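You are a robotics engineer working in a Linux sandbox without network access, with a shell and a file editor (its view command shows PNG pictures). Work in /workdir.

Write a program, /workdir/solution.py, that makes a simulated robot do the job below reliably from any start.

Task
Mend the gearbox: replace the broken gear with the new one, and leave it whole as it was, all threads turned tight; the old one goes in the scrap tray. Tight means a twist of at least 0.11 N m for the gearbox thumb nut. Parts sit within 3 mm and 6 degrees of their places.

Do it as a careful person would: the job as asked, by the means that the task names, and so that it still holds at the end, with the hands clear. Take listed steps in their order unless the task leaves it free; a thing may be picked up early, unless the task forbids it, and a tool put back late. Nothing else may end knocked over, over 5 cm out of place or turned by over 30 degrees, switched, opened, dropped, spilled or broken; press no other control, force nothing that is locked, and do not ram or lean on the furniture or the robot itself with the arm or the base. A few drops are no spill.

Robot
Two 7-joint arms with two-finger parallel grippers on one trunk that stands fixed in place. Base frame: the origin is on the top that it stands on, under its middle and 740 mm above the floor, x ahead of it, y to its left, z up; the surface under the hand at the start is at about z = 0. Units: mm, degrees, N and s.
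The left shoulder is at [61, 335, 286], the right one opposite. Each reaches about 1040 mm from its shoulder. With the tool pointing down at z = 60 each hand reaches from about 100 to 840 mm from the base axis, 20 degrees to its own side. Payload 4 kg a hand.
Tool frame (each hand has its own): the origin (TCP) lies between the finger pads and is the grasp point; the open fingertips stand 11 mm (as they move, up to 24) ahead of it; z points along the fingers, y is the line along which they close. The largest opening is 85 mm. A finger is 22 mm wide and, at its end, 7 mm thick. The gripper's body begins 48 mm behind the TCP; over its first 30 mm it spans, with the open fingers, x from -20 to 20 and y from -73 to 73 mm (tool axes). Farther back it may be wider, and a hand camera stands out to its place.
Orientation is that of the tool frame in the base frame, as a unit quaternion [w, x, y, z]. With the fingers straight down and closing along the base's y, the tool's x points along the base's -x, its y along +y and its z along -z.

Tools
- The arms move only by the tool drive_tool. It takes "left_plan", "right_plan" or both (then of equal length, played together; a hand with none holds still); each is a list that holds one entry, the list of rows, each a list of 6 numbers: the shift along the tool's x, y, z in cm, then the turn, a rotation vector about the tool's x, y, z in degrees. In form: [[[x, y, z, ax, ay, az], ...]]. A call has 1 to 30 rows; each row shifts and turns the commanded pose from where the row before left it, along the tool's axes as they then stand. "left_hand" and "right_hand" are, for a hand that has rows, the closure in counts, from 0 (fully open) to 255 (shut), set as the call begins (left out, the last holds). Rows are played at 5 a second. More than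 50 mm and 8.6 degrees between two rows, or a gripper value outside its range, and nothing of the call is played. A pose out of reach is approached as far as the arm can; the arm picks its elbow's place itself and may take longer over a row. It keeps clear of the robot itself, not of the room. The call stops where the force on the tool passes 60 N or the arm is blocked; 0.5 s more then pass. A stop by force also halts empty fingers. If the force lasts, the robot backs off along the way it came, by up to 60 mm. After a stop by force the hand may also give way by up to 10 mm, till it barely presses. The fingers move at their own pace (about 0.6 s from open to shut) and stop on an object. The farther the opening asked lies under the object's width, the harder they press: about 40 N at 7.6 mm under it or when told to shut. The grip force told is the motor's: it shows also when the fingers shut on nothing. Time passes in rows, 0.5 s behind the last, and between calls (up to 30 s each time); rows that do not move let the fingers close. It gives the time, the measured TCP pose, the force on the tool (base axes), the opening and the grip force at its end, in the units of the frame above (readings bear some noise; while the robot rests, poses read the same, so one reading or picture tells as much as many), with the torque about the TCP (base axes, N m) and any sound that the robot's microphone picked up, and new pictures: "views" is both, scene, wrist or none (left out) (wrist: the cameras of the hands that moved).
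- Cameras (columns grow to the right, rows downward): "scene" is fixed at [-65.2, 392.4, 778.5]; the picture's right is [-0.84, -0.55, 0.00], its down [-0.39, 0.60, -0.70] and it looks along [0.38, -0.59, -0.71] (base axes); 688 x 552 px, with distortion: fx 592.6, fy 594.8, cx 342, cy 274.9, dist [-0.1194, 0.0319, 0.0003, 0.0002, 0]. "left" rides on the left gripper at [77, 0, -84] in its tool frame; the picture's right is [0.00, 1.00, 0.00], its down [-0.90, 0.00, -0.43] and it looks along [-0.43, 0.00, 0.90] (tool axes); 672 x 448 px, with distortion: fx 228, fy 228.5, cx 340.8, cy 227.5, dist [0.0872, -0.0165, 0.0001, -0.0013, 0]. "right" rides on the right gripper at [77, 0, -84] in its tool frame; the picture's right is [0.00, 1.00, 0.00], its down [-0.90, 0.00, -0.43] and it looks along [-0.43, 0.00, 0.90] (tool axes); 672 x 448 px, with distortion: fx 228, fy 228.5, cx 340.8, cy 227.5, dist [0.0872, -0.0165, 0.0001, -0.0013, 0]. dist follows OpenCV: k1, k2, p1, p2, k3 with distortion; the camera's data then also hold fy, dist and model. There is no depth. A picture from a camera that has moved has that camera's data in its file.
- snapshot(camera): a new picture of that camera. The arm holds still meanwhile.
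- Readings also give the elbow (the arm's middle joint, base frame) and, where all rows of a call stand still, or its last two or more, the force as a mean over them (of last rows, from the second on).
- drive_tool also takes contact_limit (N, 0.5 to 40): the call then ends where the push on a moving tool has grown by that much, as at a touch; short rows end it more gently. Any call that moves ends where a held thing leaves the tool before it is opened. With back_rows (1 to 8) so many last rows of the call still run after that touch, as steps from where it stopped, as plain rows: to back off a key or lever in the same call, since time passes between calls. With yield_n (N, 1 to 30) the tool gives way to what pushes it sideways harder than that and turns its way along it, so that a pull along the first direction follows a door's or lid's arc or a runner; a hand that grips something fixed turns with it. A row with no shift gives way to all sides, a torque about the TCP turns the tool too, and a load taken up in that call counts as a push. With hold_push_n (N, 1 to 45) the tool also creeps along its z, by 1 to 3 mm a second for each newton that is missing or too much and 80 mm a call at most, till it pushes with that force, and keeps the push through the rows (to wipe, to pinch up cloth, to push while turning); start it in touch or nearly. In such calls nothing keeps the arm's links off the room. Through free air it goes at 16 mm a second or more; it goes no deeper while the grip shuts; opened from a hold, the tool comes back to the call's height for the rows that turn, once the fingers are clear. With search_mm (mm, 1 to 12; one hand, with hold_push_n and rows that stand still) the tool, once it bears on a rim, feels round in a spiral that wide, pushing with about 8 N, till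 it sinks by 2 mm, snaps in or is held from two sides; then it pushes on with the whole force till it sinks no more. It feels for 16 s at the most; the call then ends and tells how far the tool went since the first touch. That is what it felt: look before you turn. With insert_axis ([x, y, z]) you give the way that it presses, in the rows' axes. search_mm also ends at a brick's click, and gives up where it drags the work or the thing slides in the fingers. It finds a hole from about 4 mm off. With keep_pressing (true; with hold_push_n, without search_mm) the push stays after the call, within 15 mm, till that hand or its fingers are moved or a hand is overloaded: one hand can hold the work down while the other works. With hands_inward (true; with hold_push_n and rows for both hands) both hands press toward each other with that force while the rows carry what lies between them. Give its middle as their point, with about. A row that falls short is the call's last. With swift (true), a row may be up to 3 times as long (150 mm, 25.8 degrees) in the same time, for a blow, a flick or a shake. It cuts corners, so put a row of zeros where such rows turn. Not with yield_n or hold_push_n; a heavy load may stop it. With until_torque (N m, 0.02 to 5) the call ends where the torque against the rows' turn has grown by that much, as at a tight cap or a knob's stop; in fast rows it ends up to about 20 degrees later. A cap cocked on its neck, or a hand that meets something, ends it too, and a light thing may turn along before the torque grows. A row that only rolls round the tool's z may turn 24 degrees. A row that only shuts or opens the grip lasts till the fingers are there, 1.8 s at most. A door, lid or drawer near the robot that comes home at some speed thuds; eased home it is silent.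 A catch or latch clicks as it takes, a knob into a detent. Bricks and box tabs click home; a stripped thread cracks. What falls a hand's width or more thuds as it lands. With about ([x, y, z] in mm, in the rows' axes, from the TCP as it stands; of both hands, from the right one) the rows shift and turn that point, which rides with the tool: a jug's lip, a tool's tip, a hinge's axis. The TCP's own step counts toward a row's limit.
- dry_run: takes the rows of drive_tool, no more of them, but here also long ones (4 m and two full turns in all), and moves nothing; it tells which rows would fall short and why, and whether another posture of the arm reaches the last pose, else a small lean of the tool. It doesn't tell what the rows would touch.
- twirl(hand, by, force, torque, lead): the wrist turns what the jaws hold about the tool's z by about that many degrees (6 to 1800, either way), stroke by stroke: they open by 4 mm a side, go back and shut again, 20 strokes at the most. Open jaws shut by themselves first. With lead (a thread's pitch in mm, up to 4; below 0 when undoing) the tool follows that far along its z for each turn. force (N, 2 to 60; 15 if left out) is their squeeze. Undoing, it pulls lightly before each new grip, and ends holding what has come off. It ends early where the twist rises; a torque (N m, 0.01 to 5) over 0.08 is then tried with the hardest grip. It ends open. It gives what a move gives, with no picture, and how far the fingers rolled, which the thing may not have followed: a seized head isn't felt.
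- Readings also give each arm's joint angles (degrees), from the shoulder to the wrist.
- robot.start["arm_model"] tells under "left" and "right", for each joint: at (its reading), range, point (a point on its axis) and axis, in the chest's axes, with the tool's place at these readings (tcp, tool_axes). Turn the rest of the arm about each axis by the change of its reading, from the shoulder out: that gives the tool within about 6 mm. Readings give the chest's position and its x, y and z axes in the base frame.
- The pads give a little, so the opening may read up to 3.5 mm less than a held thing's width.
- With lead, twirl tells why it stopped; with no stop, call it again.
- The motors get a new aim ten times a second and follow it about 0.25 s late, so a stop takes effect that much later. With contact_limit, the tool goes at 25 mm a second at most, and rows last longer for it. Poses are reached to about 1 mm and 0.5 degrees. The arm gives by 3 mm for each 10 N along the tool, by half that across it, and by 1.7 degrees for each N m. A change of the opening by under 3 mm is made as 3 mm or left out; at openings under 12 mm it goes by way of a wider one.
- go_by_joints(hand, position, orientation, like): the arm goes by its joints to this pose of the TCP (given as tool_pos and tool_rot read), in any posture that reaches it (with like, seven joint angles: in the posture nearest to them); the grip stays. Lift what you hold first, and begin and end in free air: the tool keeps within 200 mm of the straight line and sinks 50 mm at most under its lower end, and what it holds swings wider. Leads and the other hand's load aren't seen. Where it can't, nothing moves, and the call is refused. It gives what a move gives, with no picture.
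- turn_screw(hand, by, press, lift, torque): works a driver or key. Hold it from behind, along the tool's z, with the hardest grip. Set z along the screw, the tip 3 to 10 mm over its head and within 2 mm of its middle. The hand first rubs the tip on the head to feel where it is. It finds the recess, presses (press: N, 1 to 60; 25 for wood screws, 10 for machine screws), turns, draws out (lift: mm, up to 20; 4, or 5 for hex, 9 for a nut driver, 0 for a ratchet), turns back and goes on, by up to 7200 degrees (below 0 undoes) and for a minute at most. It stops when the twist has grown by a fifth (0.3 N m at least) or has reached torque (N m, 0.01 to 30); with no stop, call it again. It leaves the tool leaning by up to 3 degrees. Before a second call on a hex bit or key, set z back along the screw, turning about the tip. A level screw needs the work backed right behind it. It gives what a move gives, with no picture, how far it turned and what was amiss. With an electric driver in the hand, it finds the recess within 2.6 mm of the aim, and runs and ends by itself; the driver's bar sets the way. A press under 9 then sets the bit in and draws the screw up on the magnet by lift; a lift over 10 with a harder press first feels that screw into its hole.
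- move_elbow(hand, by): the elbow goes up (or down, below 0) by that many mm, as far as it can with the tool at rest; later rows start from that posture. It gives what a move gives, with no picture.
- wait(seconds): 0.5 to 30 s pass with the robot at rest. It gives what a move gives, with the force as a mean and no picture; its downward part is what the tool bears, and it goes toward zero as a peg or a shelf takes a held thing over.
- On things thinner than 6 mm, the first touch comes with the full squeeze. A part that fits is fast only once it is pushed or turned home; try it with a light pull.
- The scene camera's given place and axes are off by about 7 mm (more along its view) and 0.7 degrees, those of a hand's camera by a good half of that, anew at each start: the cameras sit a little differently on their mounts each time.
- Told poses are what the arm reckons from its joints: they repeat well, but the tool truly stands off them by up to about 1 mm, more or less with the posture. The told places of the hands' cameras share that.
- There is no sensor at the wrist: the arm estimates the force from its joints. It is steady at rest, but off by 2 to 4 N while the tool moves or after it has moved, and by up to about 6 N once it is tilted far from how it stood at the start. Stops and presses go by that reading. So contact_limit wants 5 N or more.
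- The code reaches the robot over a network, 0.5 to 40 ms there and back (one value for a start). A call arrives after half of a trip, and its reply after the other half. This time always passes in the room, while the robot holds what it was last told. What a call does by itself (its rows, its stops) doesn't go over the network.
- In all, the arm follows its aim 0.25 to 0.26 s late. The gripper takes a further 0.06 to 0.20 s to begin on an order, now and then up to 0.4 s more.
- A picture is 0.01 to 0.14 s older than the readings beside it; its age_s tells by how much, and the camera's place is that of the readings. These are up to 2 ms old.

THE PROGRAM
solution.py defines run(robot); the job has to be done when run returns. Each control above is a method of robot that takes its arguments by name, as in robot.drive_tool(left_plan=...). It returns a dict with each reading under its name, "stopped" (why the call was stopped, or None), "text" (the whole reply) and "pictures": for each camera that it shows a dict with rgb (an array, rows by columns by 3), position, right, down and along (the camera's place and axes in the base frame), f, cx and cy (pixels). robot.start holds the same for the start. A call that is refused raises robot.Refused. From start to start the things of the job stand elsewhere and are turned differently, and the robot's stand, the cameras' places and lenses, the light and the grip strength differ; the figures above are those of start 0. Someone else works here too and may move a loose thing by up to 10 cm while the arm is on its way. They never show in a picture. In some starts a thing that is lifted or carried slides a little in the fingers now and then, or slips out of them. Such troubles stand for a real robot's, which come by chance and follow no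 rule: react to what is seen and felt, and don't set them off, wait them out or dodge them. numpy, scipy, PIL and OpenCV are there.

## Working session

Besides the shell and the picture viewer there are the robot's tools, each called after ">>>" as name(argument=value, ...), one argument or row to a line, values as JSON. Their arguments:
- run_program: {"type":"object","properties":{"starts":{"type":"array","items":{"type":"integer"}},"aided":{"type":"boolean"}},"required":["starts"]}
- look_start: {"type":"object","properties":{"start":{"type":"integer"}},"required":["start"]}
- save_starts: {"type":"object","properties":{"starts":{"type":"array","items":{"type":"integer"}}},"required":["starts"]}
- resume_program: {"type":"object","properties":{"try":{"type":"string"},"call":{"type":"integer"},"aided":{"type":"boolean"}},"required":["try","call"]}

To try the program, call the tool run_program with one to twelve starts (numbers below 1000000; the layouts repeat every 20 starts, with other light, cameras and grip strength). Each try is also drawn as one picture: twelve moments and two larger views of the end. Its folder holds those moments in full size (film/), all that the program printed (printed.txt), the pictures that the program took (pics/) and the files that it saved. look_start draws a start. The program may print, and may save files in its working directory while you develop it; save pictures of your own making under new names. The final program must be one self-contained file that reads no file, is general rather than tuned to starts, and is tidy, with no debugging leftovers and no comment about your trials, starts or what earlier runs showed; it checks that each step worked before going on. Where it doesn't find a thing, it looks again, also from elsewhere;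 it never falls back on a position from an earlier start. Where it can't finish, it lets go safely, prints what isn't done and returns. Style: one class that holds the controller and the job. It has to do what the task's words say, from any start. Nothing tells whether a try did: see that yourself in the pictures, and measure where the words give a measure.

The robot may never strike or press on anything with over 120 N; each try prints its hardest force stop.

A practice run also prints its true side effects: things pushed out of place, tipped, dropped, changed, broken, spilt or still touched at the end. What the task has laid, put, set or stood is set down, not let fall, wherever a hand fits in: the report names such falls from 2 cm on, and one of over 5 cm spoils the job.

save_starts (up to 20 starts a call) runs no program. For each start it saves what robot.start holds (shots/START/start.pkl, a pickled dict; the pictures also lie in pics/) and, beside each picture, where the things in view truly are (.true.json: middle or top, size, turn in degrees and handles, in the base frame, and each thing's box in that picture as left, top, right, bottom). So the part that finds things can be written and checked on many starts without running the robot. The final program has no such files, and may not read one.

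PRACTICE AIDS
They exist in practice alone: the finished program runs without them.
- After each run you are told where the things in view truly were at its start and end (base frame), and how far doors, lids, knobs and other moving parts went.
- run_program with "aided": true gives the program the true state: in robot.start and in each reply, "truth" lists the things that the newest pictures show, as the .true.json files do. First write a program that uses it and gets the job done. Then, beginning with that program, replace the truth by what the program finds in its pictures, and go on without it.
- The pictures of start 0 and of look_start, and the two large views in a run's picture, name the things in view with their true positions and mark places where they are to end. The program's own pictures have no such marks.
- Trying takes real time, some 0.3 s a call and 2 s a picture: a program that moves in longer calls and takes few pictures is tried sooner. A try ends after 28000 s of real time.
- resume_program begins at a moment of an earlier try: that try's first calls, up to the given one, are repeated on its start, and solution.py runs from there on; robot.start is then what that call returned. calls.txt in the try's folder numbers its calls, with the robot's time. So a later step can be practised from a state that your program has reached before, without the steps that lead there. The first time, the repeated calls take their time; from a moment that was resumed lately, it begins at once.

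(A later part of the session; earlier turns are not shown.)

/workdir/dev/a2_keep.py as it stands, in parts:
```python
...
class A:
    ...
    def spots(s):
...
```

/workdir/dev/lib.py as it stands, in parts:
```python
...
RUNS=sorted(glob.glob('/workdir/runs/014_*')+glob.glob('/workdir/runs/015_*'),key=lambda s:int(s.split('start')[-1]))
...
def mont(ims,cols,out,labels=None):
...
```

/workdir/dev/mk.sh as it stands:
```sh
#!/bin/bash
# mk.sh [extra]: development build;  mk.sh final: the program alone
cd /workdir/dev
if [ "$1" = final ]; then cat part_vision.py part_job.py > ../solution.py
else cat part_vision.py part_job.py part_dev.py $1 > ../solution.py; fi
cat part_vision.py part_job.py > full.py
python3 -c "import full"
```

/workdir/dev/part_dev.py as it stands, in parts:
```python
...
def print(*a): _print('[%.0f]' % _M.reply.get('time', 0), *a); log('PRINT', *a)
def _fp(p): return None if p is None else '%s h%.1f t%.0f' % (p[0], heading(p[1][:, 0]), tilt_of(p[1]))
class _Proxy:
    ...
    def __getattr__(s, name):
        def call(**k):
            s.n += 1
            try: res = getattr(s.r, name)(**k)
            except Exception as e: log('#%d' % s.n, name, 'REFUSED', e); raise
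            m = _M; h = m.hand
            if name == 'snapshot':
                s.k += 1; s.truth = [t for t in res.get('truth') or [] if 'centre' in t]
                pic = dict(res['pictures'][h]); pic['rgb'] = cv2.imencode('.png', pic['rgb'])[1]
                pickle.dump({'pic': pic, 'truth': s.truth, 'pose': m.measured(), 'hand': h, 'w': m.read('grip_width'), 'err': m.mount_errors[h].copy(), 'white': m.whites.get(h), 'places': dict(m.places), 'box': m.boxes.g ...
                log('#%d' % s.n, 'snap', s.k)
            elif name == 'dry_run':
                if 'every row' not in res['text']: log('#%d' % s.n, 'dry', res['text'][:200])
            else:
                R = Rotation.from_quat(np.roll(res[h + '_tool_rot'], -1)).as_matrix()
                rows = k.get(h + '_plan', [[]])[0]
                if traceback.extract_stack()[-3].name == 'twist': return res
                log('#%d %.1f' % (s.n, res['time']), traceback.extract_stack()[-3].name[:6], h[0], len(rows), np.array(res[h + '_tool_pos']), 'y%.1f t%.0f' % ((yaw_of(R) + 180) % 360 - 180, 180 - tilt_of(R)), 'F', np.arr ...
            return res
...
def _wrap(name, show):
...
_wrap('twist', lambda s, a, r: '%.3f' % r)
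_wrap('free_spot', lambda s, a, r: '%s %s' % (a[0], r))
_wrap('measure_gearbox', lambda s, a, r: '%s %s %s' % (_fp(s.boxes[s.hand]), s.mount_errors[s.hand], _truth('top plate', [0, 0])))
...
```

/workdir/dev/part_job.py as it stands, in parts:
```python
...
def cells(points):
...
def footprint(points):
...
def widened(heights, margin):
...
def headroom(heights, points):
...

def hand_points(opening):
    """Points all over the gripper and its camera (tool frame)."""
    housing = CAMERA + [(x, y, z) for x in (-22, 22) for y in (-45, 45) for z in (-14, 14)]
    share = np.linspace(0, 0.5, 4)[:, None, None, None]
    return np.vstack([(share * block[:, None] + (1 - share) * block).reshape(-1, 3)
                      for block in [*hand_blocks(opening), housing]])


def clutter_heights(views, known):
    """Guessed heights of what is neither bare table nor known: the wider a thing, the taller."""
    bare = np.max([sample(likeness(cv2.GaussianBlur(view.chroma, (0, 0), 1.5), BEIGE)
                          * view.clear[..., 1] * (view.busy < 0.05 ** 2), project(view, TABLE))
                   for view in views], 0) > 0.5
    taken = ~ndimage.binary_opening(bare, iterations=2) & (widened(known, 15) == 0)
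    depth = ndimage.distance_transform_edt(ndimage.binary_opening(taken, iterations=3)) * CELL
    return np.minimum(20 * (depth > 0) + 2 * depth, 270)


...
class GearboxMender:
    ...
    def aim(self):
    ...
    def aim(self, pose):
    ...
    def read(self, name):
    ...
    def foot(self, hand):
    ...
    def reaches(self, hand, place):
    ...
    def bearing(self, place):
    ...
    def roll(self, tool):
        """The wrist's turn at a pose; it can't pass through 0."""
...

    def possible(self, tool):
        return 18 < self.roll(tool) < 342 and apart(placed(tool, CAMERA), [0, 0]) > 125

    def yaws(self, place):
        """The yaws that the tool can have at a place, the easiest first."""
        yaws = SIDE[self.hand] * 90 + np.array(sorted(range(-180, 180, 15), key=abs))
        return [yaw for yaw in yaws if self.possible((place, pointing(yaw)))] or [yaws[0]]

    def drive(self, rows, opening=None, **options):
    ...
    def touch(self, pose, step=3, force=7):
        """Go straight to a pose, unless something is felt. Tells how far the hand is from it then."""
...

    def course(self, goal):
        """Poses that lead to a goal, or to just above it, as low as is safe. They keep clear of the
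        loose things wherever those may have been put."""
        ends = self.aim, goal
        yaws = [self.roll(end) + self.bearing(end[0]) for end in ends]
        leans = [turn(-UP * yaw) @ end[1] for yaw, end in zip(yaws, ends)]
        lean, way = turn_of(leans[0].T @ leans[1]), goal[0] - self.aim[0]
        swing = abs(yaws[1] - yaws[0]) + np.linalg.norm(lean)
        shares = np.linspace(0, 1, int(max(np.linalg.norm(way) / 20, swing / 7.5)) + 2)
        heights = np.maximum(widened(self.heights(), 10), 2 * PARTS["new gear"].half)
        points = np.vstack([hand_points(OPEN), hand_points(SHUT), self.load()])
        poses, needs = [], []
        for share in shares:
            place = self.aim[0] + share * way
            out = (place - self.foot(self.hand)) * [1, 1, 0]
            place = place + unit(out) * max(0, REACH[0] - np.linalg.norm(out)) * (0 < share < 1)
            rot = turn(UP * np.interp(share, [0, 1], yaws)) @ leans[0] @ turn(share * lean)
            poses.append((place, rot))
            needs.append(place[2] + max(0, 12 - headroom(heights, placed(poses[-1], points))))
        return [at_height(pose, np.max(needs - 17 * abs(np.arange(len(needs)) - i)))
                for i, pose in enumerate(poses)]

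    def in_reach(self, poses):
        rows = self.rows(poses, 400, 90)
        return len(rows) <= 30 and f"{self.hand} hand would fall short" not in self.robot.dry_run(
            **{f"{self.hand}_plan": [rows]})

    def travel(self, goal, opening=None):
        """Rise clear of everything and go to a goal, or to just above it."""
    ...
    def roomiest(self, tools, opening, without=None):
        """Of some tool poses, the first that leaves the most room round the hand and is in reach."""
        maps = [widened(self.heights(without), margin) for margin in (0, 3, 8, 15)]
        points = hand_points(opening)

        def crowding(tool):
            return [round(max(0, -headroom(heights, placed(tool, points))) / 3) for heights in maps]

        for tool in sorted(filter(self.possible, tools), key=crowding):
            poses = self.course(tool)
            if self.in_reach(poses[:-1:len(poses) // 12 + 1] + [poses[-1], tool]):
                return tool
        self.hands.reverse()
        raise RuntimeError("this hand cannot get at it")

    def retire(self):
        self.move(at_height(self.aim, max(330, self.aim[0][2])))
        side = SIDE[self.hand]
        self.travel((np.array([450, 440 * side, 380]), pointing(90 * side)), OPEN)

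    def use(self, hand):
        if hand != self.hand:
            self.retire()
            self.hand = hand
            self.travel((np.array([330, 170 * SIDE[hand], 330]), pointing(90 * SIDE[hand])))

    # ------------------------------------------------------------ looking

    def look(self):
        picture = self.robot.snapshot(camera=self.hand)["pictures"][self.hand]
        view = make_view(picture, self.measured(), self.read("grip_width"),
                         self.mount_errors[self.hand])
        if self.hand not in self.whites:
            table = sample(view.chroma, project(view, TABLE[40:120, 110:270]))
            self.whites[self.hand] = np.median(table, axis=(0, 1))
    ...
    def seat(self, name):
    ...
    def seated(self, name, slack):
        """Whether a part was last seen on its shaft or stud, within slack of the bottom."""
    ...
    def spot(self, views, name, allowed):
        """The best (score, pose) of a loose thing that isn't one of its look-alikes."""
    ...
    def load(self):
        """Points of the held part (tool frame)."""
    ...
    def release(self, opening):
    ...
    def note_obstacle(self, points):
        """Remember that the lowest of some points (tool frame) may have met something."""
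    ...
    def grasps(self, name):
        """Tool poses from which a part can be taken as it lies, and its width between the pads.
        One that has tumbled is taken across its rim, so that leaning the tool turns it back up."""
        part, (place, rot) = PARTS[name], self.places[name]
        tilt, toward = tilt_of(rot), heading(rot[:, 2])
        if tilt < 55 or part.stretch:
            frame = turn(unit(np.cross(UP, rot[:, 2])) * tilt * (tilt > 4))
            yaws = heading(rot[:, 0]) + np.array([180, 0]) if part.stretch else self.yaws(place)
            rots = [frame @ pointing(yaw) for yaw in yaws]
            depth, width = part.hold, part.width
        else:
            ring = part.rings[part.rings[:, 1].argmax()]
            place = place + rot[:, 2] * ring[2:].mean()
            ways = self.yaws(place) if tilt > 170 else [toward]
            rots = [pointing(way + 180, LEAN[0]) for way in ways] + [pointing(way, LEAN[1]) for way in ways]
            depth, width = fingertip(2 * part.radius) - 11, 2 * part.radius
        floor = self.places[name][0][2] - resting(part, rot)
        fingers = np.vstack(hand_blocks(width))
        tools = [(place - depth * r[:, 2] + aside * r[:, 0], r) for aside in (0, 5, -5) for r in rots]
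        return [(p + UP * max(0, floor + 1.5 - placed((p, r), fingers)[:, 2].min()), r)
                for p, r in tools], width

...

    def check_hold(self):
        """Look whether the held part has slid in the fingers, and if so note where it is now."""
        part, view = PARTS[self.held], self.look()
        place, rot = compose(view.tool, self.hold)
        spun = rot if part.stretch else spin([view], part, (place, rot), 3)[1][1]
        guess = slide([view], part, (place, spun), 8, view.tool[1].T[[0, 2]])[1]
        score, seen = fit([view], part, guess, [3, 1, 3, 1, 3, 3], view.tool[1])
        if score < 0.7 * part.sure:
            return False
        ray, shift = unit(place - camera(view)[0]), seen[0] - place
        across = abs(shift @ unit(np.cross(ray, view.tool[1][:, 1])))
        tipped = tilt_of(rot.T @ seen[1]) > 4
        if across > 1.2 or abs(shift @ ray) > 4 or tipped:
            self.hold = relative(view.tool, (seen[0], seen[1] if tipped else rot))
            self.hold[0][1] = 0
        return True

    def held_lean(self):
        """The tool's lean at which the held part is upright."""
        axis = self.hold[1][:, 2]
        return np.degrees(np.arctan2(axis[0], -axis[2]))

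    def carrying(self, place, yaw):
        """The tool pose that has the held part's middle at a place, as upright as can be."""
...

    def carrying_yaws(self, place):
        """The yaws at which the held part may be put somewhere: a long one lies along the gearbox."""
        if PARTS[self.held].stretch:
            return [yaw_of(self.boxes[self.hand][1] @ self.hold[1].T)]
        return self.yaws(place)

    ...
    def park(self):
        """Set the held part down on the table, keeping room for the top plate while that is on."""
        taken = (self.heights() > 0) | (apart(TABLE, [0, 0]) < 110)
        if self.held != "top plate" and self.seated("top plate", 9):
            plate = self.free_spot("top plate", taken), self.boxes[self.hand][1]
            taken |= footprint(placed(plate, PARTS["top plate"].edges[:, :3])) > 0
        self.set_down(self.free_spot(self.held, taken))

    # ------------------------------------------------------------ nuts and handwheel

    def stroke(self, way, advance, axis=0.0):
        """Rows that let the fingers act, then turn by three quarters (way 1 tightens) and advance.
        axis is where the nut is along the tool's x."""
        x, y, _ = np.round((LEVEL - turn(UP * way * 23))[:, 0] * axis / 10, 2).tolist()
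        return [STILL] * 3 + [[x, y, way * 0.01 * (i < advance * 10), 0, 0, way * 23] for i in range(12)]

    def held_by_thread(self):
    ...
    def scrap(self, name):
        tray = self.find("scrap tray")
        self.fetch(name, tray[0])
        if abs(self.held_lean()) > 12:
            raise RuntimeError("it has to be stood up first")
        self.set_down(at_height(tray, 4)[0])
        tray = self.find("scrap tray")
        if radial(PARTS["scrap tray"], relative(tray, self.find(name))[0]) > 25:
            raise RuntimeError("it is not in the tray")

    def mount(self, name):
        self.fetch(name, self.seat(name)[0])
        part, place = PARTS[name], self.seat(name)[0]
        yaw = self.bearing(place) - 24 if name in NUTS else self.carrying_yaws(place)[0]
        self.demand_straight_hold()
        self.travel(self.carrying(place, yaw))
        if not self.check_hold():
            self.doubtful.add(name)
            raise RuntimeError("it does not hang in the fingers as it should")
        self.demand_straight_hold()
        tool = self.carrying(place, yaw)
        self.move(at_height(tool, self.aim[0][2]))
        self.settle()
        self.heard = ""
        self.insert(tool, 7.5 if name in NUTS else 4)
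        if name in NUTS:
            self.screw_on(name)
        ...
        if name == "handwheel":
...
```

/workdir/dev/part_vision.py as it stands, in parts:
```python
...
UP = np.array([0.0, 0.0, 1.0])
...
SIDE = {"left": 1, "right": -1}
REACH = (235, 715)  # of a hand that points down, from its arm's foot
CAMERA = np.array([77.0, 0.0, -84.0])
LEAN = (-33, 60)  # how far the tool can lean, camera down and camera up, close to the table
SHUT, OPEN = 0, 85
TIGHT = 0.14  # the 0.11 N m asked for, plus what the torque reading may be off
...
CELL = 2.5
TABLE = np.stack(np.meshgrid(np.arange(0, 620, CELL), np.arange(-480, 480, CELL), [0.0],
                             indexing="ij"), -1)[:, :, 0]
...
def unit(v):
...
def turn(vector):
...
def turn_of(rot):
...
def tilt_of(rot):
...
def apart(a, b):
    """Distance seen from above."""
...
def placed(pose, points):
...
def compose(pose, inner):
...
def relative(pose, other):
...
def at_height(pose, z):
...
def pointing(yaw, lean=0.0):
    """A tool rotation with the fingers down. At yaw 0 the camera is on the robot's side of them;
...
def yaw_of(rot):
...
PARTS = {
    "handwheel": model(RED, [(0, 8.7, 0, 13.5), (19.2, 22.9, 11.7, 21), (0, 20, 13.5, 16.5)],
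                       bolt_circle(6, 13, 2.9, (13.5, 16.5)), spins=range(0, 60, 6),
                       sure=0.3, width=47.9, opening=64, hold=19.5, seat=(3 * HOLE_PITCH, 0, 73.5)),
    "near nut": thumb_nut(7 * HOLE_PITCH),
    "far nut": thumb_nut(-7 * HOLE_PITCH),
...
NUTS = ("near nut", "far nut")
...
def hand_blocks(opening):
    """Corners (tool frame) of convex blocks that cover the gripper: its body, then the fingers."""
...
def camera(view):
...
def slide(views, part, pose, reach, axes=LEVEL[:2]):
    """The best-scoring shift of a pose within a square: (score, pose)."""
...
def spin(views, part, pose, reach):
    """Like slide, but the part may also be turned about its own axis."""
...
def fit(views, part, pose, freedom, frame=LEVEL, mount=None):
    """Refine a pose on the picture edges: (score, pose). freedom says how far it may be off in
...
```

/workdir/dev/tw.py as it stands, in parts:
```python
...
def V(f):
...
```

View /workdir/dev/a.png

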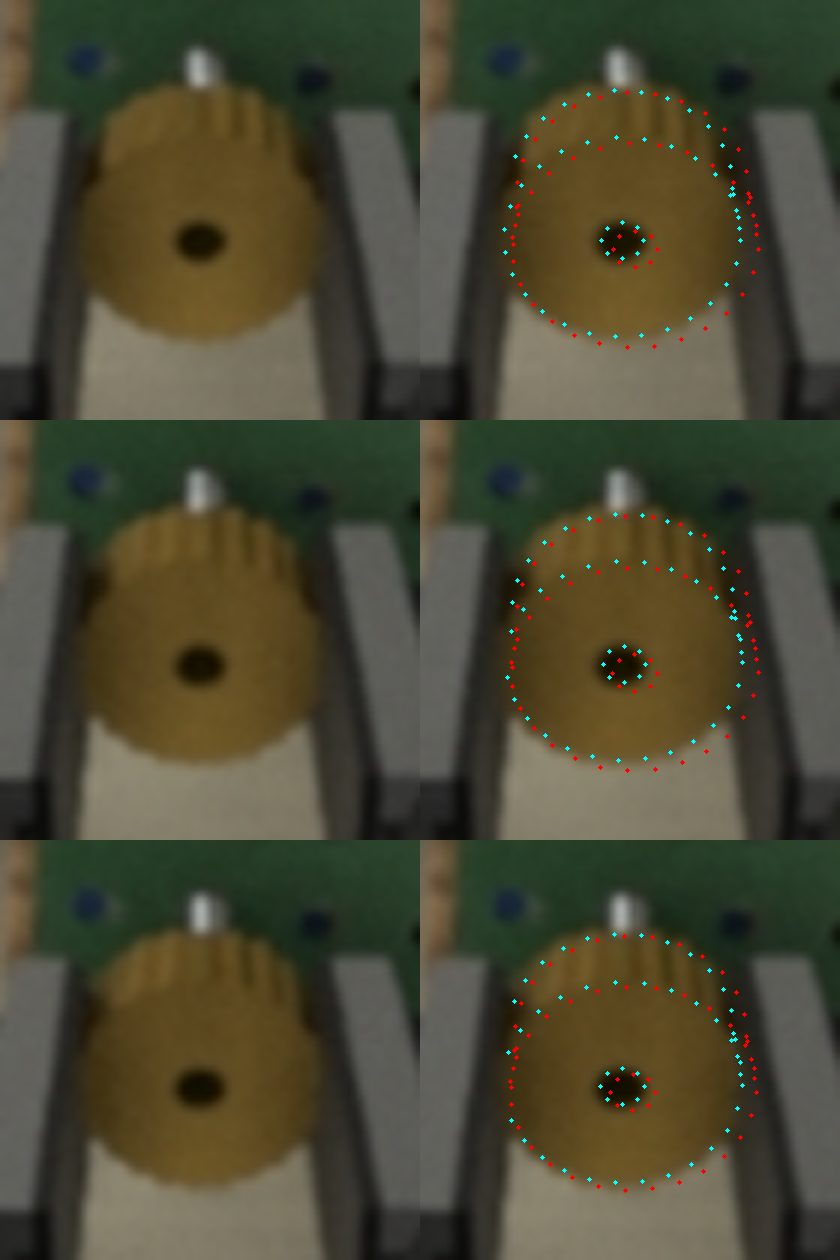

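```bash
cd /workdir/dev; cat > t22.py <<'EOF'
from tw import *
TN = {'handwheel':'red handwheel','near nut':'gearbox thumb nut','far nut':'gearbox thumb nut','top plate':'green top plate','yellow gear':'yellow gear','broken gear':'broken gear','new gear':'new gear'}
import re
# old runs: truth in tool frame between grasp and arrival
for r in RUNS:
    last={}
    for l in open(r+'/printed.txt'):
        m=re.match(r'\s+TRUTH \d+ (\w+) (\w+) \[(.*?)\] (\S+) tilt (\d+) in tool \[(.*)\]',l)
        if not m: continue
        tag,name=m.group(1,2); p=np.array(m.group(6).split(),float)
        if tag=='grasped': last[name]=p
        elif tag in('held','over') and name in last:
            d=p-last[name]
            if np.abs(d).max()>2.2 or int(m.group(5))>3: print(r[-11:],tag,name,d,'tilt',m.group(5))
for r in sorted(glob.glob('/workdir/runs/02[37]_*')):
    for f in sorted(glob.glob(r+'/v_*.pkl')):
        d=pickle.load(open(f,'rb'))
        if not d['held']: continue
        v=V(f); part=PARTS[d['held']]; p0=compose(v.tool,d['hold'])
        c=[t for t in d['truth'] if t['name']==TN[d['held']]]
        if not c: continue
        t=min(c,key=lambda t:np.linalg.norm(t['centre']-p0[0]))
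        spun = p0[1] if part.stretch else spin([v], part, p0, 3)[1][1]
        s0=fit([v],part,(p0[0],spun),[1.5,1,1.5,1,3,3],v.tool[1])
        ray=unit(p0[0]-camera(v)[0]); ac=unit(np.cross(ray,v.tool[1][:,1])); sh=s0[1][0]-p0[0]
        print(f[14:],d['held'][:8].ljust(8),'true',(t['centre']-p0[0])@v.tool[1],t['tilt'],'%.2f across %.1f along %.1f y %.1f tip %.1f'%(s0[0],sh@ac,sh@ray,sh@v.tool[1][:,1],tilt_of(p0[1].T@s0[1][1])))
EOF
python3 t22.py | sort -k2,3 -s | cut -c1-130
```

```text
023_start0/v_041.pkl far nut  true [0.87 0.13 0.02] 0 0.57 across -0.7 along -0.6 y -1.1 tip 0.2
023_start2/v_047.pkl far nut  true [ 0.11 -0.48 -0.09] 0 0.56 across -0.1 along -0.4 y -0.2 tip 0.2
023_start6/v_041.pkl far nut  true [ 0.69  0.78 -0.18] 1 0.60 across -0.9 along -1.1 y -0.7 tip 0.1
023_start9/v_058.pkl far nut  true [-1.39  0.45 -0.1 ] 0 0.59 across 1.4 along -0.1 y 0.9 tip 0.4
023_start9/v_061.pkl far nut  true [-1.43 -0.33 -0.4 ] 0 0.61 across 1.3 along 0.2 y 0.8 tip 0.1
023_start9/v_064.pkl far nut  true [-1.51 -0.   -0.2 ] 1 0.58 across 1.6 along 0.0 y 0.7 tip 0.3
023_start9/v_067.pkl far nut  true [-1.44 -0.06 -0.19] 1 0.61 across 1.9 along 0.0 y 0.9 tip 0.1
023_start9/v_070.pkl far nut  true [-1.57  0.37 -0.32] 0 0.60 across 1.4 along -0.1 y 0.8 tip 0.0
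027_start21/v_041.pkl far nut  true [-1.03  0.17 -0.48] 0 0.56 across 0.7 along -0.0 y 0.4 tip 0.2
027_start23/v_041.pkl far nut  true [-0.3   0.24 -0.89] 2 0.57 across 1.5 along -0.1 y 0.5 tip 0.7
027_start24/v_041.pkl far nut  true [ 1.79 -0.39 -0.28] 0 0.55 across -1.0 along -0.3 y -1.3 tip 0.4
027_start24/v_050.pkl far nut  true [ 2.04 -0.35 -0.02] 0 0.57 across -1.0 along -0.4 y -1.2 tip 0.1
027_start24/v_055.pkl far nut  true [ 1.75  0.27 -0.24] 0 0.54 across -0.7 along -0.5 y -1.1 tip 0.5
027_start25/v_041.pkl far nut  true [ 0.29  0.06 -0.07] 1 0.58 across -0.3 along -0.6 y -0.4 tip 0.3
027_start27/v_041.pkl far nut  true [ 0.22 -0.53  0.3 ] 0 0.65 across -0.3 along -0.7 y 0.2 tip 0.6
027_start28/v_041.pkl far nut  true [-1.02 -0.36  0.01] 0 0.59 across 1.4 along -0.1 y 1.1 tip 0.4
027_start30/v_041.pkl far nut  true [-0.81  0.6  -0.19] 0 0.58 across 0.6 along -0.0 y 0.2 tip 0.2
027_start31/v_041.pkl far nut  true [0.97 0.35 0.31] 1 0.59 across -1.0 along -0.6 y -0.2 tip 0.2
027_start32/v_041.pkl far nut  true [0.09 0.11 0.09] 0 0.57 across -0.1 along -1.2 y -0.8 tip 0.7
027_start33/v_041.pkl far nut  true [ 0.49 -0.   -0.49] 0 0.57 across 0.3 along -0.3 y -0.3 tip 0.3
027_start35/v_048.pkl far nut  true [-0.41 -0.17  0.11] 1 0.60 across 1.0 along 0.1 y 0.4 tip 0.5
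023_start0/v_050.pkl handwhee true [ 1.88  0.9  -0.03] 0 0.62 across 0.5 along 0.8 y 0.3 tip 0.6
023_start2/v_055.pkl handwhee true [ 0.05  0.45 -1.32] 0 0.60 across 0.8 along -0.3 y 0.7 tip 0.2
023_start6/v_049.pkl handwhee true [ 1.55 -0.79 -0.34] 0 0.60 across -0.1 along 0.5 y -0.0 tip 0.9
023_start9/v_078.pkl handwhee true [ 0.01  0.28 -0.73] 0 0.58 across -0.3 along -0.4 y 0.9 tip 0.5
027_start21/v_049.pkl handwhee true [-0.7  -0.2  -0.32] 0 0.64 across 0.3 along 0.7 y 0.5 tip 0.3
027_start23/v_049.pkl handwhee true [-1.15  0.19 -0.33] 1 0.59 across 0.1 along 0.0 y 0.8 tip 0.7
027_start24/v_066.pkl handwhee true [ 1.27 -0.35  0.36] 0 0.62 across -0.5 along 1.0 y 0.2 tip 0.3
027_start25/v_049.pkl handwhee true [0.61 0.28 0.03] 0 0.65 across 0.1 along 1.1 y 0.5 tip 0.3
027_start27/v_052.pkl handwhee true [ 0.59  0.18 -0.35] 1 0.64 across 0.1 along -0.5 y 0.1 tip 1.3
027_start28/v_049.pkl handwhee true [-0.23  0.06 -0.13] 0 0.65 across 0.1 along 0.5 y 0.2 tip 0.5
027_start30/v_049.pkl handwhee true [ 0.41 -0.13  0.17] 1 0.63 across 0.6 along 0.3 y -0.4 tip 0.7
027_start31/v_049.pkl handwhee true [ 0.72 -1.37 -0.36] 0 0.62 across 0.4 along 1.1 y -0.2 tip 0.1
027_start32/v_049.pkl handwhee true [ 1.29  0.4  -0.66] 0 0.64 across 0.4 along 0.1 y 0.7 tip 0.7
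027_start33/v_049.pkl handwhee true [0.18 0.17 0.38] 0 0.63 across -0.3 along 0.5 y 0.9 tip 0.3
027_start35/v_072.pkl handwhee true [-0.8  -0.1  -0.13] 0 0.63 across 0.6 along 0.4 y 0.4 tip 0.2
/014_start1 held plate [0.5 0.5 0.2] tilt 7
/014_start1 held plate [ 0.7  1.  -0.4] tilt 19
023_start0/v_045.pkl near nut true [0.4  0.35 0.31] 0 0.52 across -0.9 along -0.9 y -0.7 tip 0.2
023_start2/v_051.pkl near nut true [ 0.31 -0.01 -0.39] 0 0.59 across 0.1 along 0.1 y 0.0 tip 0.2
023_start6/v_045.pkl near nut true [ 1.38  0.12 -0.29] 1 0.58 across -1.1 along -0.4 y -0.9 tip 0.2
023_start9/v_074.pkl near nut true [-0.94 -0.18  0.09] 1 0.57 across 1.3 along -0.7 y 0.4 tip 0.3
027_start21/v_045.pkl near nut true [-0.65 -0.27 -0.09] 0 0.54 across 1.0 along -0.2 y 0.5 tip 0.4
027_start23/v_045.pkl near nut true [-0.55 -0.45  0.11] 0 0.58 across 1.2 along 0.3 y 0.3 tip 0.3
027_start24/v_062.pkl near nut true [ 1.13 -0.49 -0.57] 0 0.56 across -0.8 along -0.4 y -1.0 tip 0.1
027_start25/v_045.pkl near nut true [-0.16 -0.21 -0.39] 0 0.56 across 0.1 along -0.1 y -0.6 tip 0.1
027_start27/v_045.pkl near nut true [-0.04 -0.01  0.3 ] 0 0.61 across -0.3 along -1.0 y 0.2 tip 0.2
027_start28/v_045.pkl near nut true [-0.05 -0.11 -0.38] 0 0.55 across 1.0 along -0.2 y 1.1 tip 0.3
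027_start30/v_045.pkl near nut true [-0.67  0.8   0.4 ] 0 0.56 across 0.7 along 0.1 y 0.8 tip 0.5
027_start31/v_045.pkl near nut true [ 1.19  0.06 -0.69] 0 0.55 across -0.9 along -0.4 y 0.1 tip 0.5
027_start32/v_045.pkl near nut true [ 0.68 -0.09 -0.2 ] 0 0.55 across -0.5 along -1.0 y -0.7 tip 0.2
027_start33/v_045.pkl near nut true [ 0.61  0.26 -0.5 ] 1 0.56 across 0.3 along -0.4 y -0.3 tip 0.8
027_start35/v_063.pkl near nut true [-0.65  0.66  0.8 ] 2 0.61 across 1.4 along 0.5 y 0.7 tip 1.3
027_start35/v_068.pkl near nut true [-0.64  0.8  -0.38] 1 0.57 across 1.1 along 0.0 y 0.5 tip 0.3
023_start0/v_029.pkl new gear true [ 1.07  0.44 -0.59] 0 0.40 across 0.8 along -1.2 y -0.1 tip 2.0
023_start2/v_029.pkl new gear true [ 0.15 -0.51 -0.4 ] 1 0.36 across 0.4 along -0.4 y 0.8 tip 1.1
023_start6/v_029.pkl new gear true [ 1.94 -0.46 -0.65] 1 0.38 across 0.3 along -0.9 y -0.2 tip 1.9
023_start9/v_043.pkl new gear true [-0.33  0.04  0.6 ] 1 0.39 across -0.4 along -1.2 y 0.8 tip 1.2
027_start21/v_029.pkl new gear true [ 0.28 -0.7  -0.6 ] 0 0.42 across 0.0 along -1.7 y 0.6 tip 2.0
027_start23/v_029.pkl new gear true [-0.17 -0.69 -0.6 ] 2 0.33 across 0.5 along -0.1 y 1.0 tip 1.6
027_start24/v_029.pkl new gear true [ 0.31 -0.45 -0.01] 1 0.40 across 0.6 along -0.4 y -0.1 tip 1.9
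027_start25/v_029.pkl new gear true [ 1.26  0.45 -0.89] 1 0.39 across 0.4 along -0.8 y 0.6 tip 1.7
027_start27/v_029.pkl new gear true [0.53 0.49 0.05] 1 0.37 across 0.2 along -1.5 y -0.1 tip 0.9
027_start28/v_029.pkl new gear true [-0.04 -0.1   0.19] 1 0.31 across 0.4 along 0.1 y 0.5 tip 1.3
027_start30/v_029.pkl new gear true [ 0.03  0.21 -0.29] 1 0.31 across 1.0 along -0.6 y -0.4 tip 1.5
027_start31/v_029.pkl new gear true [ 1.03 -1.06  0.3 ] 1 0.38 across -0.1 along -0.7 y 0.1 tip 1.1
027_start32/v_029.pkl new gear true [ 1.16  0.57 -0.09] 0 0.44 across 0.3 along -1.2 y 0.5 tip 0.9
027_start33/v_029.pkl new gear true [ 0.74 -0.41  0.09] 2 0.34 across 0.3 along -1.1 y 0.5 tip 1.5
027_start34/v_029.pkl new gear true [ 0.28 -0.81 -0.37] 1 0.41 across 0.6 along -1.0 y -0.1 tip 1.7
027_start35/v_029.pkl new gear true [ 0.38  0.2  -0.25] 2 0.34 across 0.5 along 0.3 y 0.5 tip 1.5
/014_start2 over new [ 0.2 -0.5  4.5] tilt 0
/015_start3 over nutA [1.4 2.5 0.4] tilt 0
023_start0/v_037.pkl top plat true [ 2.22  0.92 -0.15] 0 0.50 across -0.3 along 0.0 y -0.1 tip 0.3
023_start2/v_043.pkl top plat true [-0.15 -0.17 -0.21] 0 0.47 across -0.2 along 0.1 y 1.0 tip 0.8
023_start6/v_037.pkl top plat true [ 1.33 -0.59 -0.04] 0 0.47 across -0.2 along 0.2 y 0.2 tip 0.3
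023_start9/v_054.pkl top plat true [-0.25  0.19  0.67] 0 0.45 across -0.6 along -0.2 y 1.1 tip 0.9
027_start21/v_037.pkl top plat true [-0.45  0.11 -0.09] 0 0.50 across -0.4 along 0.4 y 0.2 tip 0.3
027_start23/v_037.pkl top plat true [-0.82 -0.17  0.41] 0 0.47 across -0.0 along 0.1 y 0.9 tip 0.4
027_start24/v_037.pkl top plat true [ 0.24 -0.47 -0.46] 0 0.49 across 0.2 along 0.8 y 0.0 tip 0.5
027_start25/v_037.pkl top plat true [ 0.55 -0.12 -0.87] 0 0.48 across 0.5 along 0.7 y 0.6 tip 0.5
027_start27/v_037.pkl top plat true [0.36 0.16 0.11] 0 0.49 across 0.0 along 0.6 y 0.1 tip 0.2
027_start28/v_037.pkl top plat true [-0.57  0.03 -0.3 ] 0 0.49 across -0.2 along 0.3 y 0.4 tip 0.3
027_start30/v_037.pkl top plat true [ 0.53  0.35 -0.44] 0 0.49 across 0.3 along -0.1 y -0.3 tip 0.5
027_start31/v_037.pkl top plat true [-0.23 -0.28  0.11] 0 0.49 across 0.5 along 0.5 y 0.1 tip 0.5
027_start32/v_037.pkl top plat true [ 1.41 -0.02  0.36] 0 0.48 across -0.2 along 0.4 y 0.5 tip 0.5
027_start33/v_037.pkl top plat true [ 0.67 -0.63 -0.08] 0 0.49 across -0.4 along -0.0 y 0.9 tip 0.2
027_start35/v_044.pkl top plat true [-0.68 -0.11 -0.31] 0 0.49 across 0.2 along 0.7 y 0.8 tip 0.7
023_start0/v_033.pkl yellow g true [ 1.25  0.6  -0.31] 0 0.40 across -0.0 along -0.7 y 0.1 tip 0.9
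023_start2/v_037.pkl yellow g true [ 0.03 -0.51  0.85] 2 0.39 across -0.6 along -0.4 y 0.4 tip 0.6
023_start6/v_033.pkl yellow g true [ 1.28 -0.95 -0.32] 1 0.39 across -0.3 along -0.8 y -0.4 tip 0.9
023_start9/v_050.pkl yellow g true [-0.07  0.5  -0.54] 0 0.46 across -0.1 along -0.9 y 0.6 tip 1.0
027_start21/v_033.pkl yellow g true [-0.39  0.4  -0.11] 0 0.42 across -0.4 along -1.0 y 0.6 tip 0.5
027_start23/v_033.pkl yellow g true [-0.9   0.14 -0.74] 1 0.37 across -0.3 along -1.8 y 0.9 tip 0.7
027_start24/v_033.pkl yellow g true [ 1.1  -0.45 -0.51] 0 0.43 across -0.1 along -0.2 y 0.2 tip 0.6
027_start25/v_033.pkl yellow g true [1.18 0.19 0.24] 1 0.37 across -0.1 along -1.2 y 0.7 tip 0.6
027_start27/v_033.pkl yellow g true [ 0.92  0.59 -0.7 ] 1 0.41 across -0.1 along -1.2 y 0.2 tip 1.1
027_start28/v_033.pkl yellow g true [-0.12  0.1  -0.64] 1 0.35 across 0.1 along -1.6 y 0.5 tip 0.6
027_start30/v_033.pkl yellow g true [-0.2   0.69 -0.43] 1 0.35 across 0.4 along -1.0 y -0.4 tip 0.9
027_start31/v_033.pkl yellow g true [ 0.01 -0.6  -0.04] 0 0.40 across 0.3 along -0.9 y -0.1 tip 0.1
027_start32/v_033.pkl yellow g true [ 0.92 -0.29  0.28] 0 0.51 across 0.2 along -0.7 y 0.3 tip 0.5
027_start33/v_033.pkl yellow g true [ 0.48 -0.15  0.3 ] 1 0.40 across -0.3 along -1.0 y 0.7 tip 0.6
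027_start34/v_033.pkl yellow g true [ 0.98 -0.3  -0.28] 1 0.42 across -0.4 along -1.0 y 0.2 tip 0.7
027_start35/v_040.pkl yellow g true [-0.34  0.35  0.36] 0 0.37 across -0.3 along -1.3 y 0.6 tip 0.6
```

```bash
cd /workdir; cp dev/part_job.py dev/part_job_v1.py; python3 - <<'EOF'
p='dev/part_job.py'; s=open(p).read()
def sub(a, b, new):
    global s
    i = s.index(a); j = s.index(b, i); s = s[:i] + new + s[j:]
def rep(a, b):
    global s
    assert s.count(a) == 1, (s.count(a), a); s = s.replace(a, b)

sub('def hand_points', 'def clutter_heights', '''def hand_points(opening):
    """Points all over the gripper, its camera and the wrist (tool frame)."""
    housing = CAMERA + [(x, y, z) for x in (-22, 22) for y in (-45, 45) for z in (-14, 14)]
    wrist = np.array([(x, y, z) for x in (-45, 45) for y in (-45, 45) for z in (-120, -260)])
    share = np.linspace(0, 0.5, 4)[:, None, None, None]
    return np.vstack([(share * block[:, None] + (1 - share) * block).reshape(-1, 3)
                      for block in [*hand_blocks(opening), housing, wrist]])


''')
sub('    def possible', '    def yaws', '''    def possible(self, tool):
        """Whether a pose suits the wrist and keeps the camera off the trunk. A tool that leans far
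        has to point away from its arm, or the elbow comes down."""
        fingers = turn(-UP * self.bearing(tool[0])) @ tool[1][:, 2]
        return (18 < self.roll(tool) < 342 and apart(placed(tool, CAMERA), [0, 0]) > 125
                and (fingers[2] < -0.7 or fingers[0] > 0.55))

''')
sub('    def course', '    def in_reach', '''    def course(self, goal):
        """Poses that lead to a goal, or to just above it, as low as is safe and with the tool
        upright on the way. They keep clear of the loose things wherever those may have been put."""
        ends, way = (self.aim, goal), goal[0] - self.aim[0]
        yaws = [self.roll(end) + self.bearing(end[0]) for end in ends]
        first, last = (turn_of(pointing(yaw).T @ end[1]) for yaw, end in zip(yaws, ends))
        legs = 0.01 + np.array([np.linalg.norm(first) / 7.5,
                                max(np.linalg.norm(way) / 20, abs(yaws[1] - yaws[0]) / 7.5),
                                np.linalg.norm(last) / 7.5])
        heights = np.maximum(widened(self.heights(), 10), 2 * PARTS["new gear"].half)
        points = np.vstack([hand_points(OPEN), hand_points(SHUT), self.load()])
        poses, needs = [], []
        for along in np.linspace(0, legs.sum(), int(legs.sum()) + 2):
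            righted, share, leant = np.clip((along - legs.cumsum()) / legs + 1, 0, 1).round(6)
            place = self.aim[0] + share * way
            out = (place - self.foot(self.hand)) * [1, 1, 0]
            place = place + unit(out) * max(0, REACH[0] - np.linalg.norm(out)) * (0 < share < 1)
            lean = turn((1 - righted) * first + leant * last)
            poses.append((place, pointing(np.interp(share, [0, 1], yaws)) @ lean))
            needs.append(place[2] + max(0, 12 - headroom(heights, placed(poses[-1], points))))
        return [at_height(pose, np.max(needs - 17 * abs(np.arange(len(needs)) - i)))
                for i, pose in enumerate(poses)]

''')
rep('''        points = hand_points(opening)

        def crowding''', '''        points = np.vstack([hand_points(opening), self.load()])

        def crowding''')
sub('    def retire', '    # ------------------------------------------------------------ looking', '''    def stand_ready(self):
        side = SIDE[self.hand]
        self.travel((np.array([330, 170 * side, 330]), pointing(90 * side)))

    def retire(self):
        self.stand_ready()
        self.travel((np.array([450, 440 * SIDE[self.hand], 380]), self.aim[1]), OPEN)

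    def use(self, hand):
        if hand != self.hand:
            self.retire()
            self.hand = hand
            self.stand_ready()

''')
rep('''            rots = [pointing(way + 180, LEAN[0]) for way in ways] + [pointing(way, LEAN[1]) for way in ways]
''', '''            rots = [pointing(way + 180, LEAN[0]) for way in ways]
            rots += [pointing(toward + 180), pointing(toward)]
''')
sub('    def check_hold', '    def held_lean', '''    def check_hold(self):
        """Look whether the held part has moved in the fingers, and if so note where it is now.
        One picture only tells how far it went across the line of sight: a little is put down to
        the closing fingers, which push it sideways, and more to its sliding down."""
        part, view = PARTS[self.held], self.look()
        place, rot = compose(view.tool, self.hold)
        x, y, z = view.tool[1].T
        across = unit(np.cross(y, place - camera(view)[0]))
        spun = rot if part.stretch else spin([view], part, (place, rot), 3)[1][1]
        guess = slide([view], part, (place, spun), 8, np.array([across, y / 6]))[1]
        score, seen = fit([view], part, guess, [2, 1, 2, 1, 3, 3], view.tool[1])
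        if score < 0.7 * part.sure:
            return False
        moved = (seen[0] - place) @ across
        if tilt_of(rot.T @ seen[1]) > 4:
            self.hold = relative(view.tool, seen)
            self.hold[0][1] = 0
        elif abs(moved) > 0.8:
            way = z if moved > 1.8 else x
            self.hold = relative(view.tool, (place + way * moved / (way @ across), rot))
        return True

''')
sub('    def carrying_yaws', '    # ------------------------------------------------------------ nuts', '''    def carrying_yaws(self, pose):
        """The yaws at which the held part may be put somewhere; only a long one has to line up."""
        if PARTS[self.held].stretch:
            return yaw_of(pose[1] @ self.hold[1].T) + np.array([0, 180])
        return self.yaws(pose[0])

    def set_down(self, spots):
        """Set the held part down by touch, at one of some poses on what it is to stand on."""
        width = self.read("grip_width")
        opening = min(OPEN, width + 18)
        points = np.vstack([self.load(), *hand_blocks(width)])
        tools = [self.carrying(spot[0], yaw) for spot in spots for yaw in self.carrying_yaws(spot)]
        tool = self.roomiest([at_height(t, spots[0][0][2] - (points @ t[1][2]).min()) for t in tools],
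                             opening)
        self.travel(tool)
        early = self.touch(at_height(tool, tool[0][2] - 12)) - 12
        if not -11 < early < 9:
            self.note_obstacle(self.load())
            self.check_hold()
            raise RuntimeError("it did not touch down where it should")
        if abs(self.held_lean()) > 12:
            self.doubtful.add(self.held)
        self.release(opening)

    def free_spots(self, name, taken):
        """Poses on the table with room round a part, near its seat and in both hands' reach; best first."""
        part = PARTS[name]
        room = ndimage.distance_transform_edt(~taken) * CELL - part.radius
        aloof = ndimage.distance_transform_edt(self.clutter < 40) * CELL
        merit = (np.minimum(room, 45) + 0.1 * np.minimum(aloof, 120)
                 - 0.06 * apart(TABLE, self.seat(name)[0])
                 - 1000 * ~(self.reaches("left", TABLE) & self.reaches("right", TABLE)))
        if name == self.held and self.held_lean() > 40:
            merit -= 0.2 * abs(apart(TABLE, self.foot(self.hand)) - LEANING_REACH)
        found = []
        for angle in range(-60, 91, 30) if part.stretch else [0]:
            rot = self.boxes[self.hand][1] @ turn(UP * angle)
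            tightest = np.min([ndimage.shift(room, rot[:2, 0] * d / CELL, order=0)
                               for d in np.linspace(-1.1, 1.1, 9) * part.stretch], 0)
            total = merit + 2 * np.minimum(tightest, 20) - abs(angle) / 30
            for _ in range(8):
                cell = np.unravel_index(total.argmax(), total.shape)
                found.append((total[cell], (TABLE[cell], rot)))
                total[apart(TABLE, TABLE[cell]) < 40] = -np.inf
        return [pose for _, pose in sorted(found, key=lambda result: -result[0])[:8]]

    def park(self):
        """Set the held part down on the table, keeping room for the top plate while that is on."""
        taken = (self.heights() > 0) | (apart(TABLE, [0, 0]) < 110)
        if self.held != "top plate" and self.seated("top plate", 9):
            plate = self.free_spots("top plate", taken)[0]
            taken |= footprint(placed(plate, PARTS["top plate"].edges[:, :3])) > 0
        self.set_down(self.free_spots(self.held, taken))

''')
rep("self.set_down(at_height(tray, 4)[0])", "self.set_down([at_height(tray, 4)])")
rep('''        part, place = PARTS[name], self.seat(name)[0]
        yaw = self.bearing(place) - 24 if name in NUTS else self.carrying_yaws(place)[0]
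''', '''        part, place = PARTS[name], self.seat(name)[0]
        yaw = self.bearing(place) - 24 if name in NUTS else self.carrying_yaws(self.seat(name))[0]
''')
open(p,'w').write(s)
p='dev/part_vision.py'; s=open(p).read()
rep("LEAN = (-33, 60)  # how far the tool can lean, camera down and camera up, close to the table\n",
    "LEAN = (-33, 55)  # how far the tool can lean, camera down and camera up, close to the table\nLEANING_REACH = 550  # where the arm can lean it that far\n")
open(p,'w').write(s)
p='dev/part_dev.py'; s=open(p).read()
rep("_wrap('free_spot', lambda s, a, r: '%s %s' % (a[0], r))", "_wrap('free_spots', lambda s, a, r: '%s %s' % (a[0], _fp(r[0])))")
rep("'w', res[h + '_grip_width'],", "'w', res[h + '_grip_width'], 'el%.0f' % res[h + '_elbow'][2],")
open(p,'w').write(s)
EOF
dev/mk.sh; cd dev; cat > t23.py <<'EOF'
from tw import *
import time
class M(GearboxMender):
    def __init__(s): pass
# parking plans on the logged layouts
ims=[]
for r in sorted(glob.glob('/workdir/runs/02[37]_*')):
    m=M(); m.__dict__.update(pickle.load(open(r+'/state_strip_handwheel.pkl','rb'))); m.hand='right'
    out=[]
    def set_down(spots):
        name=m.held; part=PARTS[name]
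        room=ndimage.distance_transform_edt(m.heights()==0)*CELL
        p=spots[0]; m.places[name]=(p[0]+UP*part.half,p[1]); m.held=None
        out.append('%s %d/%d'%(name[:6],room[cells(p[0][None])][0]-part.radius,room[cells(placed(p,part.edges[:,:3]))].min()))
    m.set_down=set_down; t0=time.time()
    for name in ["handwheel", *NUTS, "top plate", "yellow gear"]:
        m.places.pop(name); m.held=name; m.hold=(UP*20,pointing(0).T); m.park()
    print(r[-11:],out,'%.1f'%(time.time()-t0))
    h=m.heights(); im=cv2.applyColorMap(np.clip((h>0)*60+h*2,0,255).astype(np.uint8),cv2.COLORMAP_VIRIDIS)[::-1,::-1,::-1]
    ims.append(im[:,20:-20])
mont(ims,4,'a.png')
EOF
python3 t23.py
```

```text
/023_start0 ['handwh 45/45', 'near n 44/44', 'far nu 46/47', 'top pl 45/45', 'yellow 45/44'] 1.1
/023_start2 ['handwh 45/44', 'near n 45/45', 'far nu 46/47', 'top pl 45/16', 'yellow 45/44'] 1.6
/023_start6 ['handwh 45/45', 'near n 45/45', 'far nu 45/44', 'top pl 45/27', 'yellow 45/45'] 1.2
/023_start9 ['handwh 46/45', 'near n 43/44', 'far nu 45/44', 'top pl 45/30', 'yellow 44/43'] 1.1
027_start21 ['handwh 45/44', 'near n 46/47', 'far nu 45/44', 'top pl 45/30', 'yellow 45/44'] 1.1
027_start23 ['handwh 45/45', 'near n 45/45', 'far nu 45/45', 'top pl 58/17', 'yellow 45/45'] 1.1
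027_start24 ['handwh 46/45', 'near n 46/45', 'far nu 45/45', 'top pl 61/17', 'yellow 45/44'] 1.0
027_start25 ['handwh 45/44', 'near n 45/45', 'far nu 45/46', 'top pl 45/37', 'yellow 45/44'] 1.0
027_start27 ['handwh 45/45', 'near n 45/45', 'far nu 40/40', 'top pl 45/42', 'yellow 42/41'] 1.0
027_start28 ['handwh 45/45', 'near n 45/45', 'far nu 46/47', 'top pl 45/21', 'yellow 45/45'] 1.0
027_start30 ['handwh 45/44', 'near n 45/45', 'far nu 46/47', 'top pl 45/45', 'yellow 33/32'] 1.1
027_start31 ['handwh 47/47', 'near n 39/39', 'far nu 41/42', 'top pl 45/23', 'yellow 46/45'] 1.1
027_start32 ['handwh 45/45', 'near n 36/35', 'far nu 45/45', 'top pl 45/32', 'yellow 43/42'] 1.1
027_start33 ['handwh 45/44', 'near n 46/47', 'far nu 45/45', 'top pl 51/17', 'yellow 46/45'] 1.1
027_start34 ['handwh 45/44', 'near n 46/47', 'far nu 45/43', 'top pl 45/19', 'yellow 43/42'] 1.1
027_start35 ['handwh 45/45', 'near n 108/108', 'far nu 46/47', 'top pl 45/30', 'yellow 46/45'] 1.1
```

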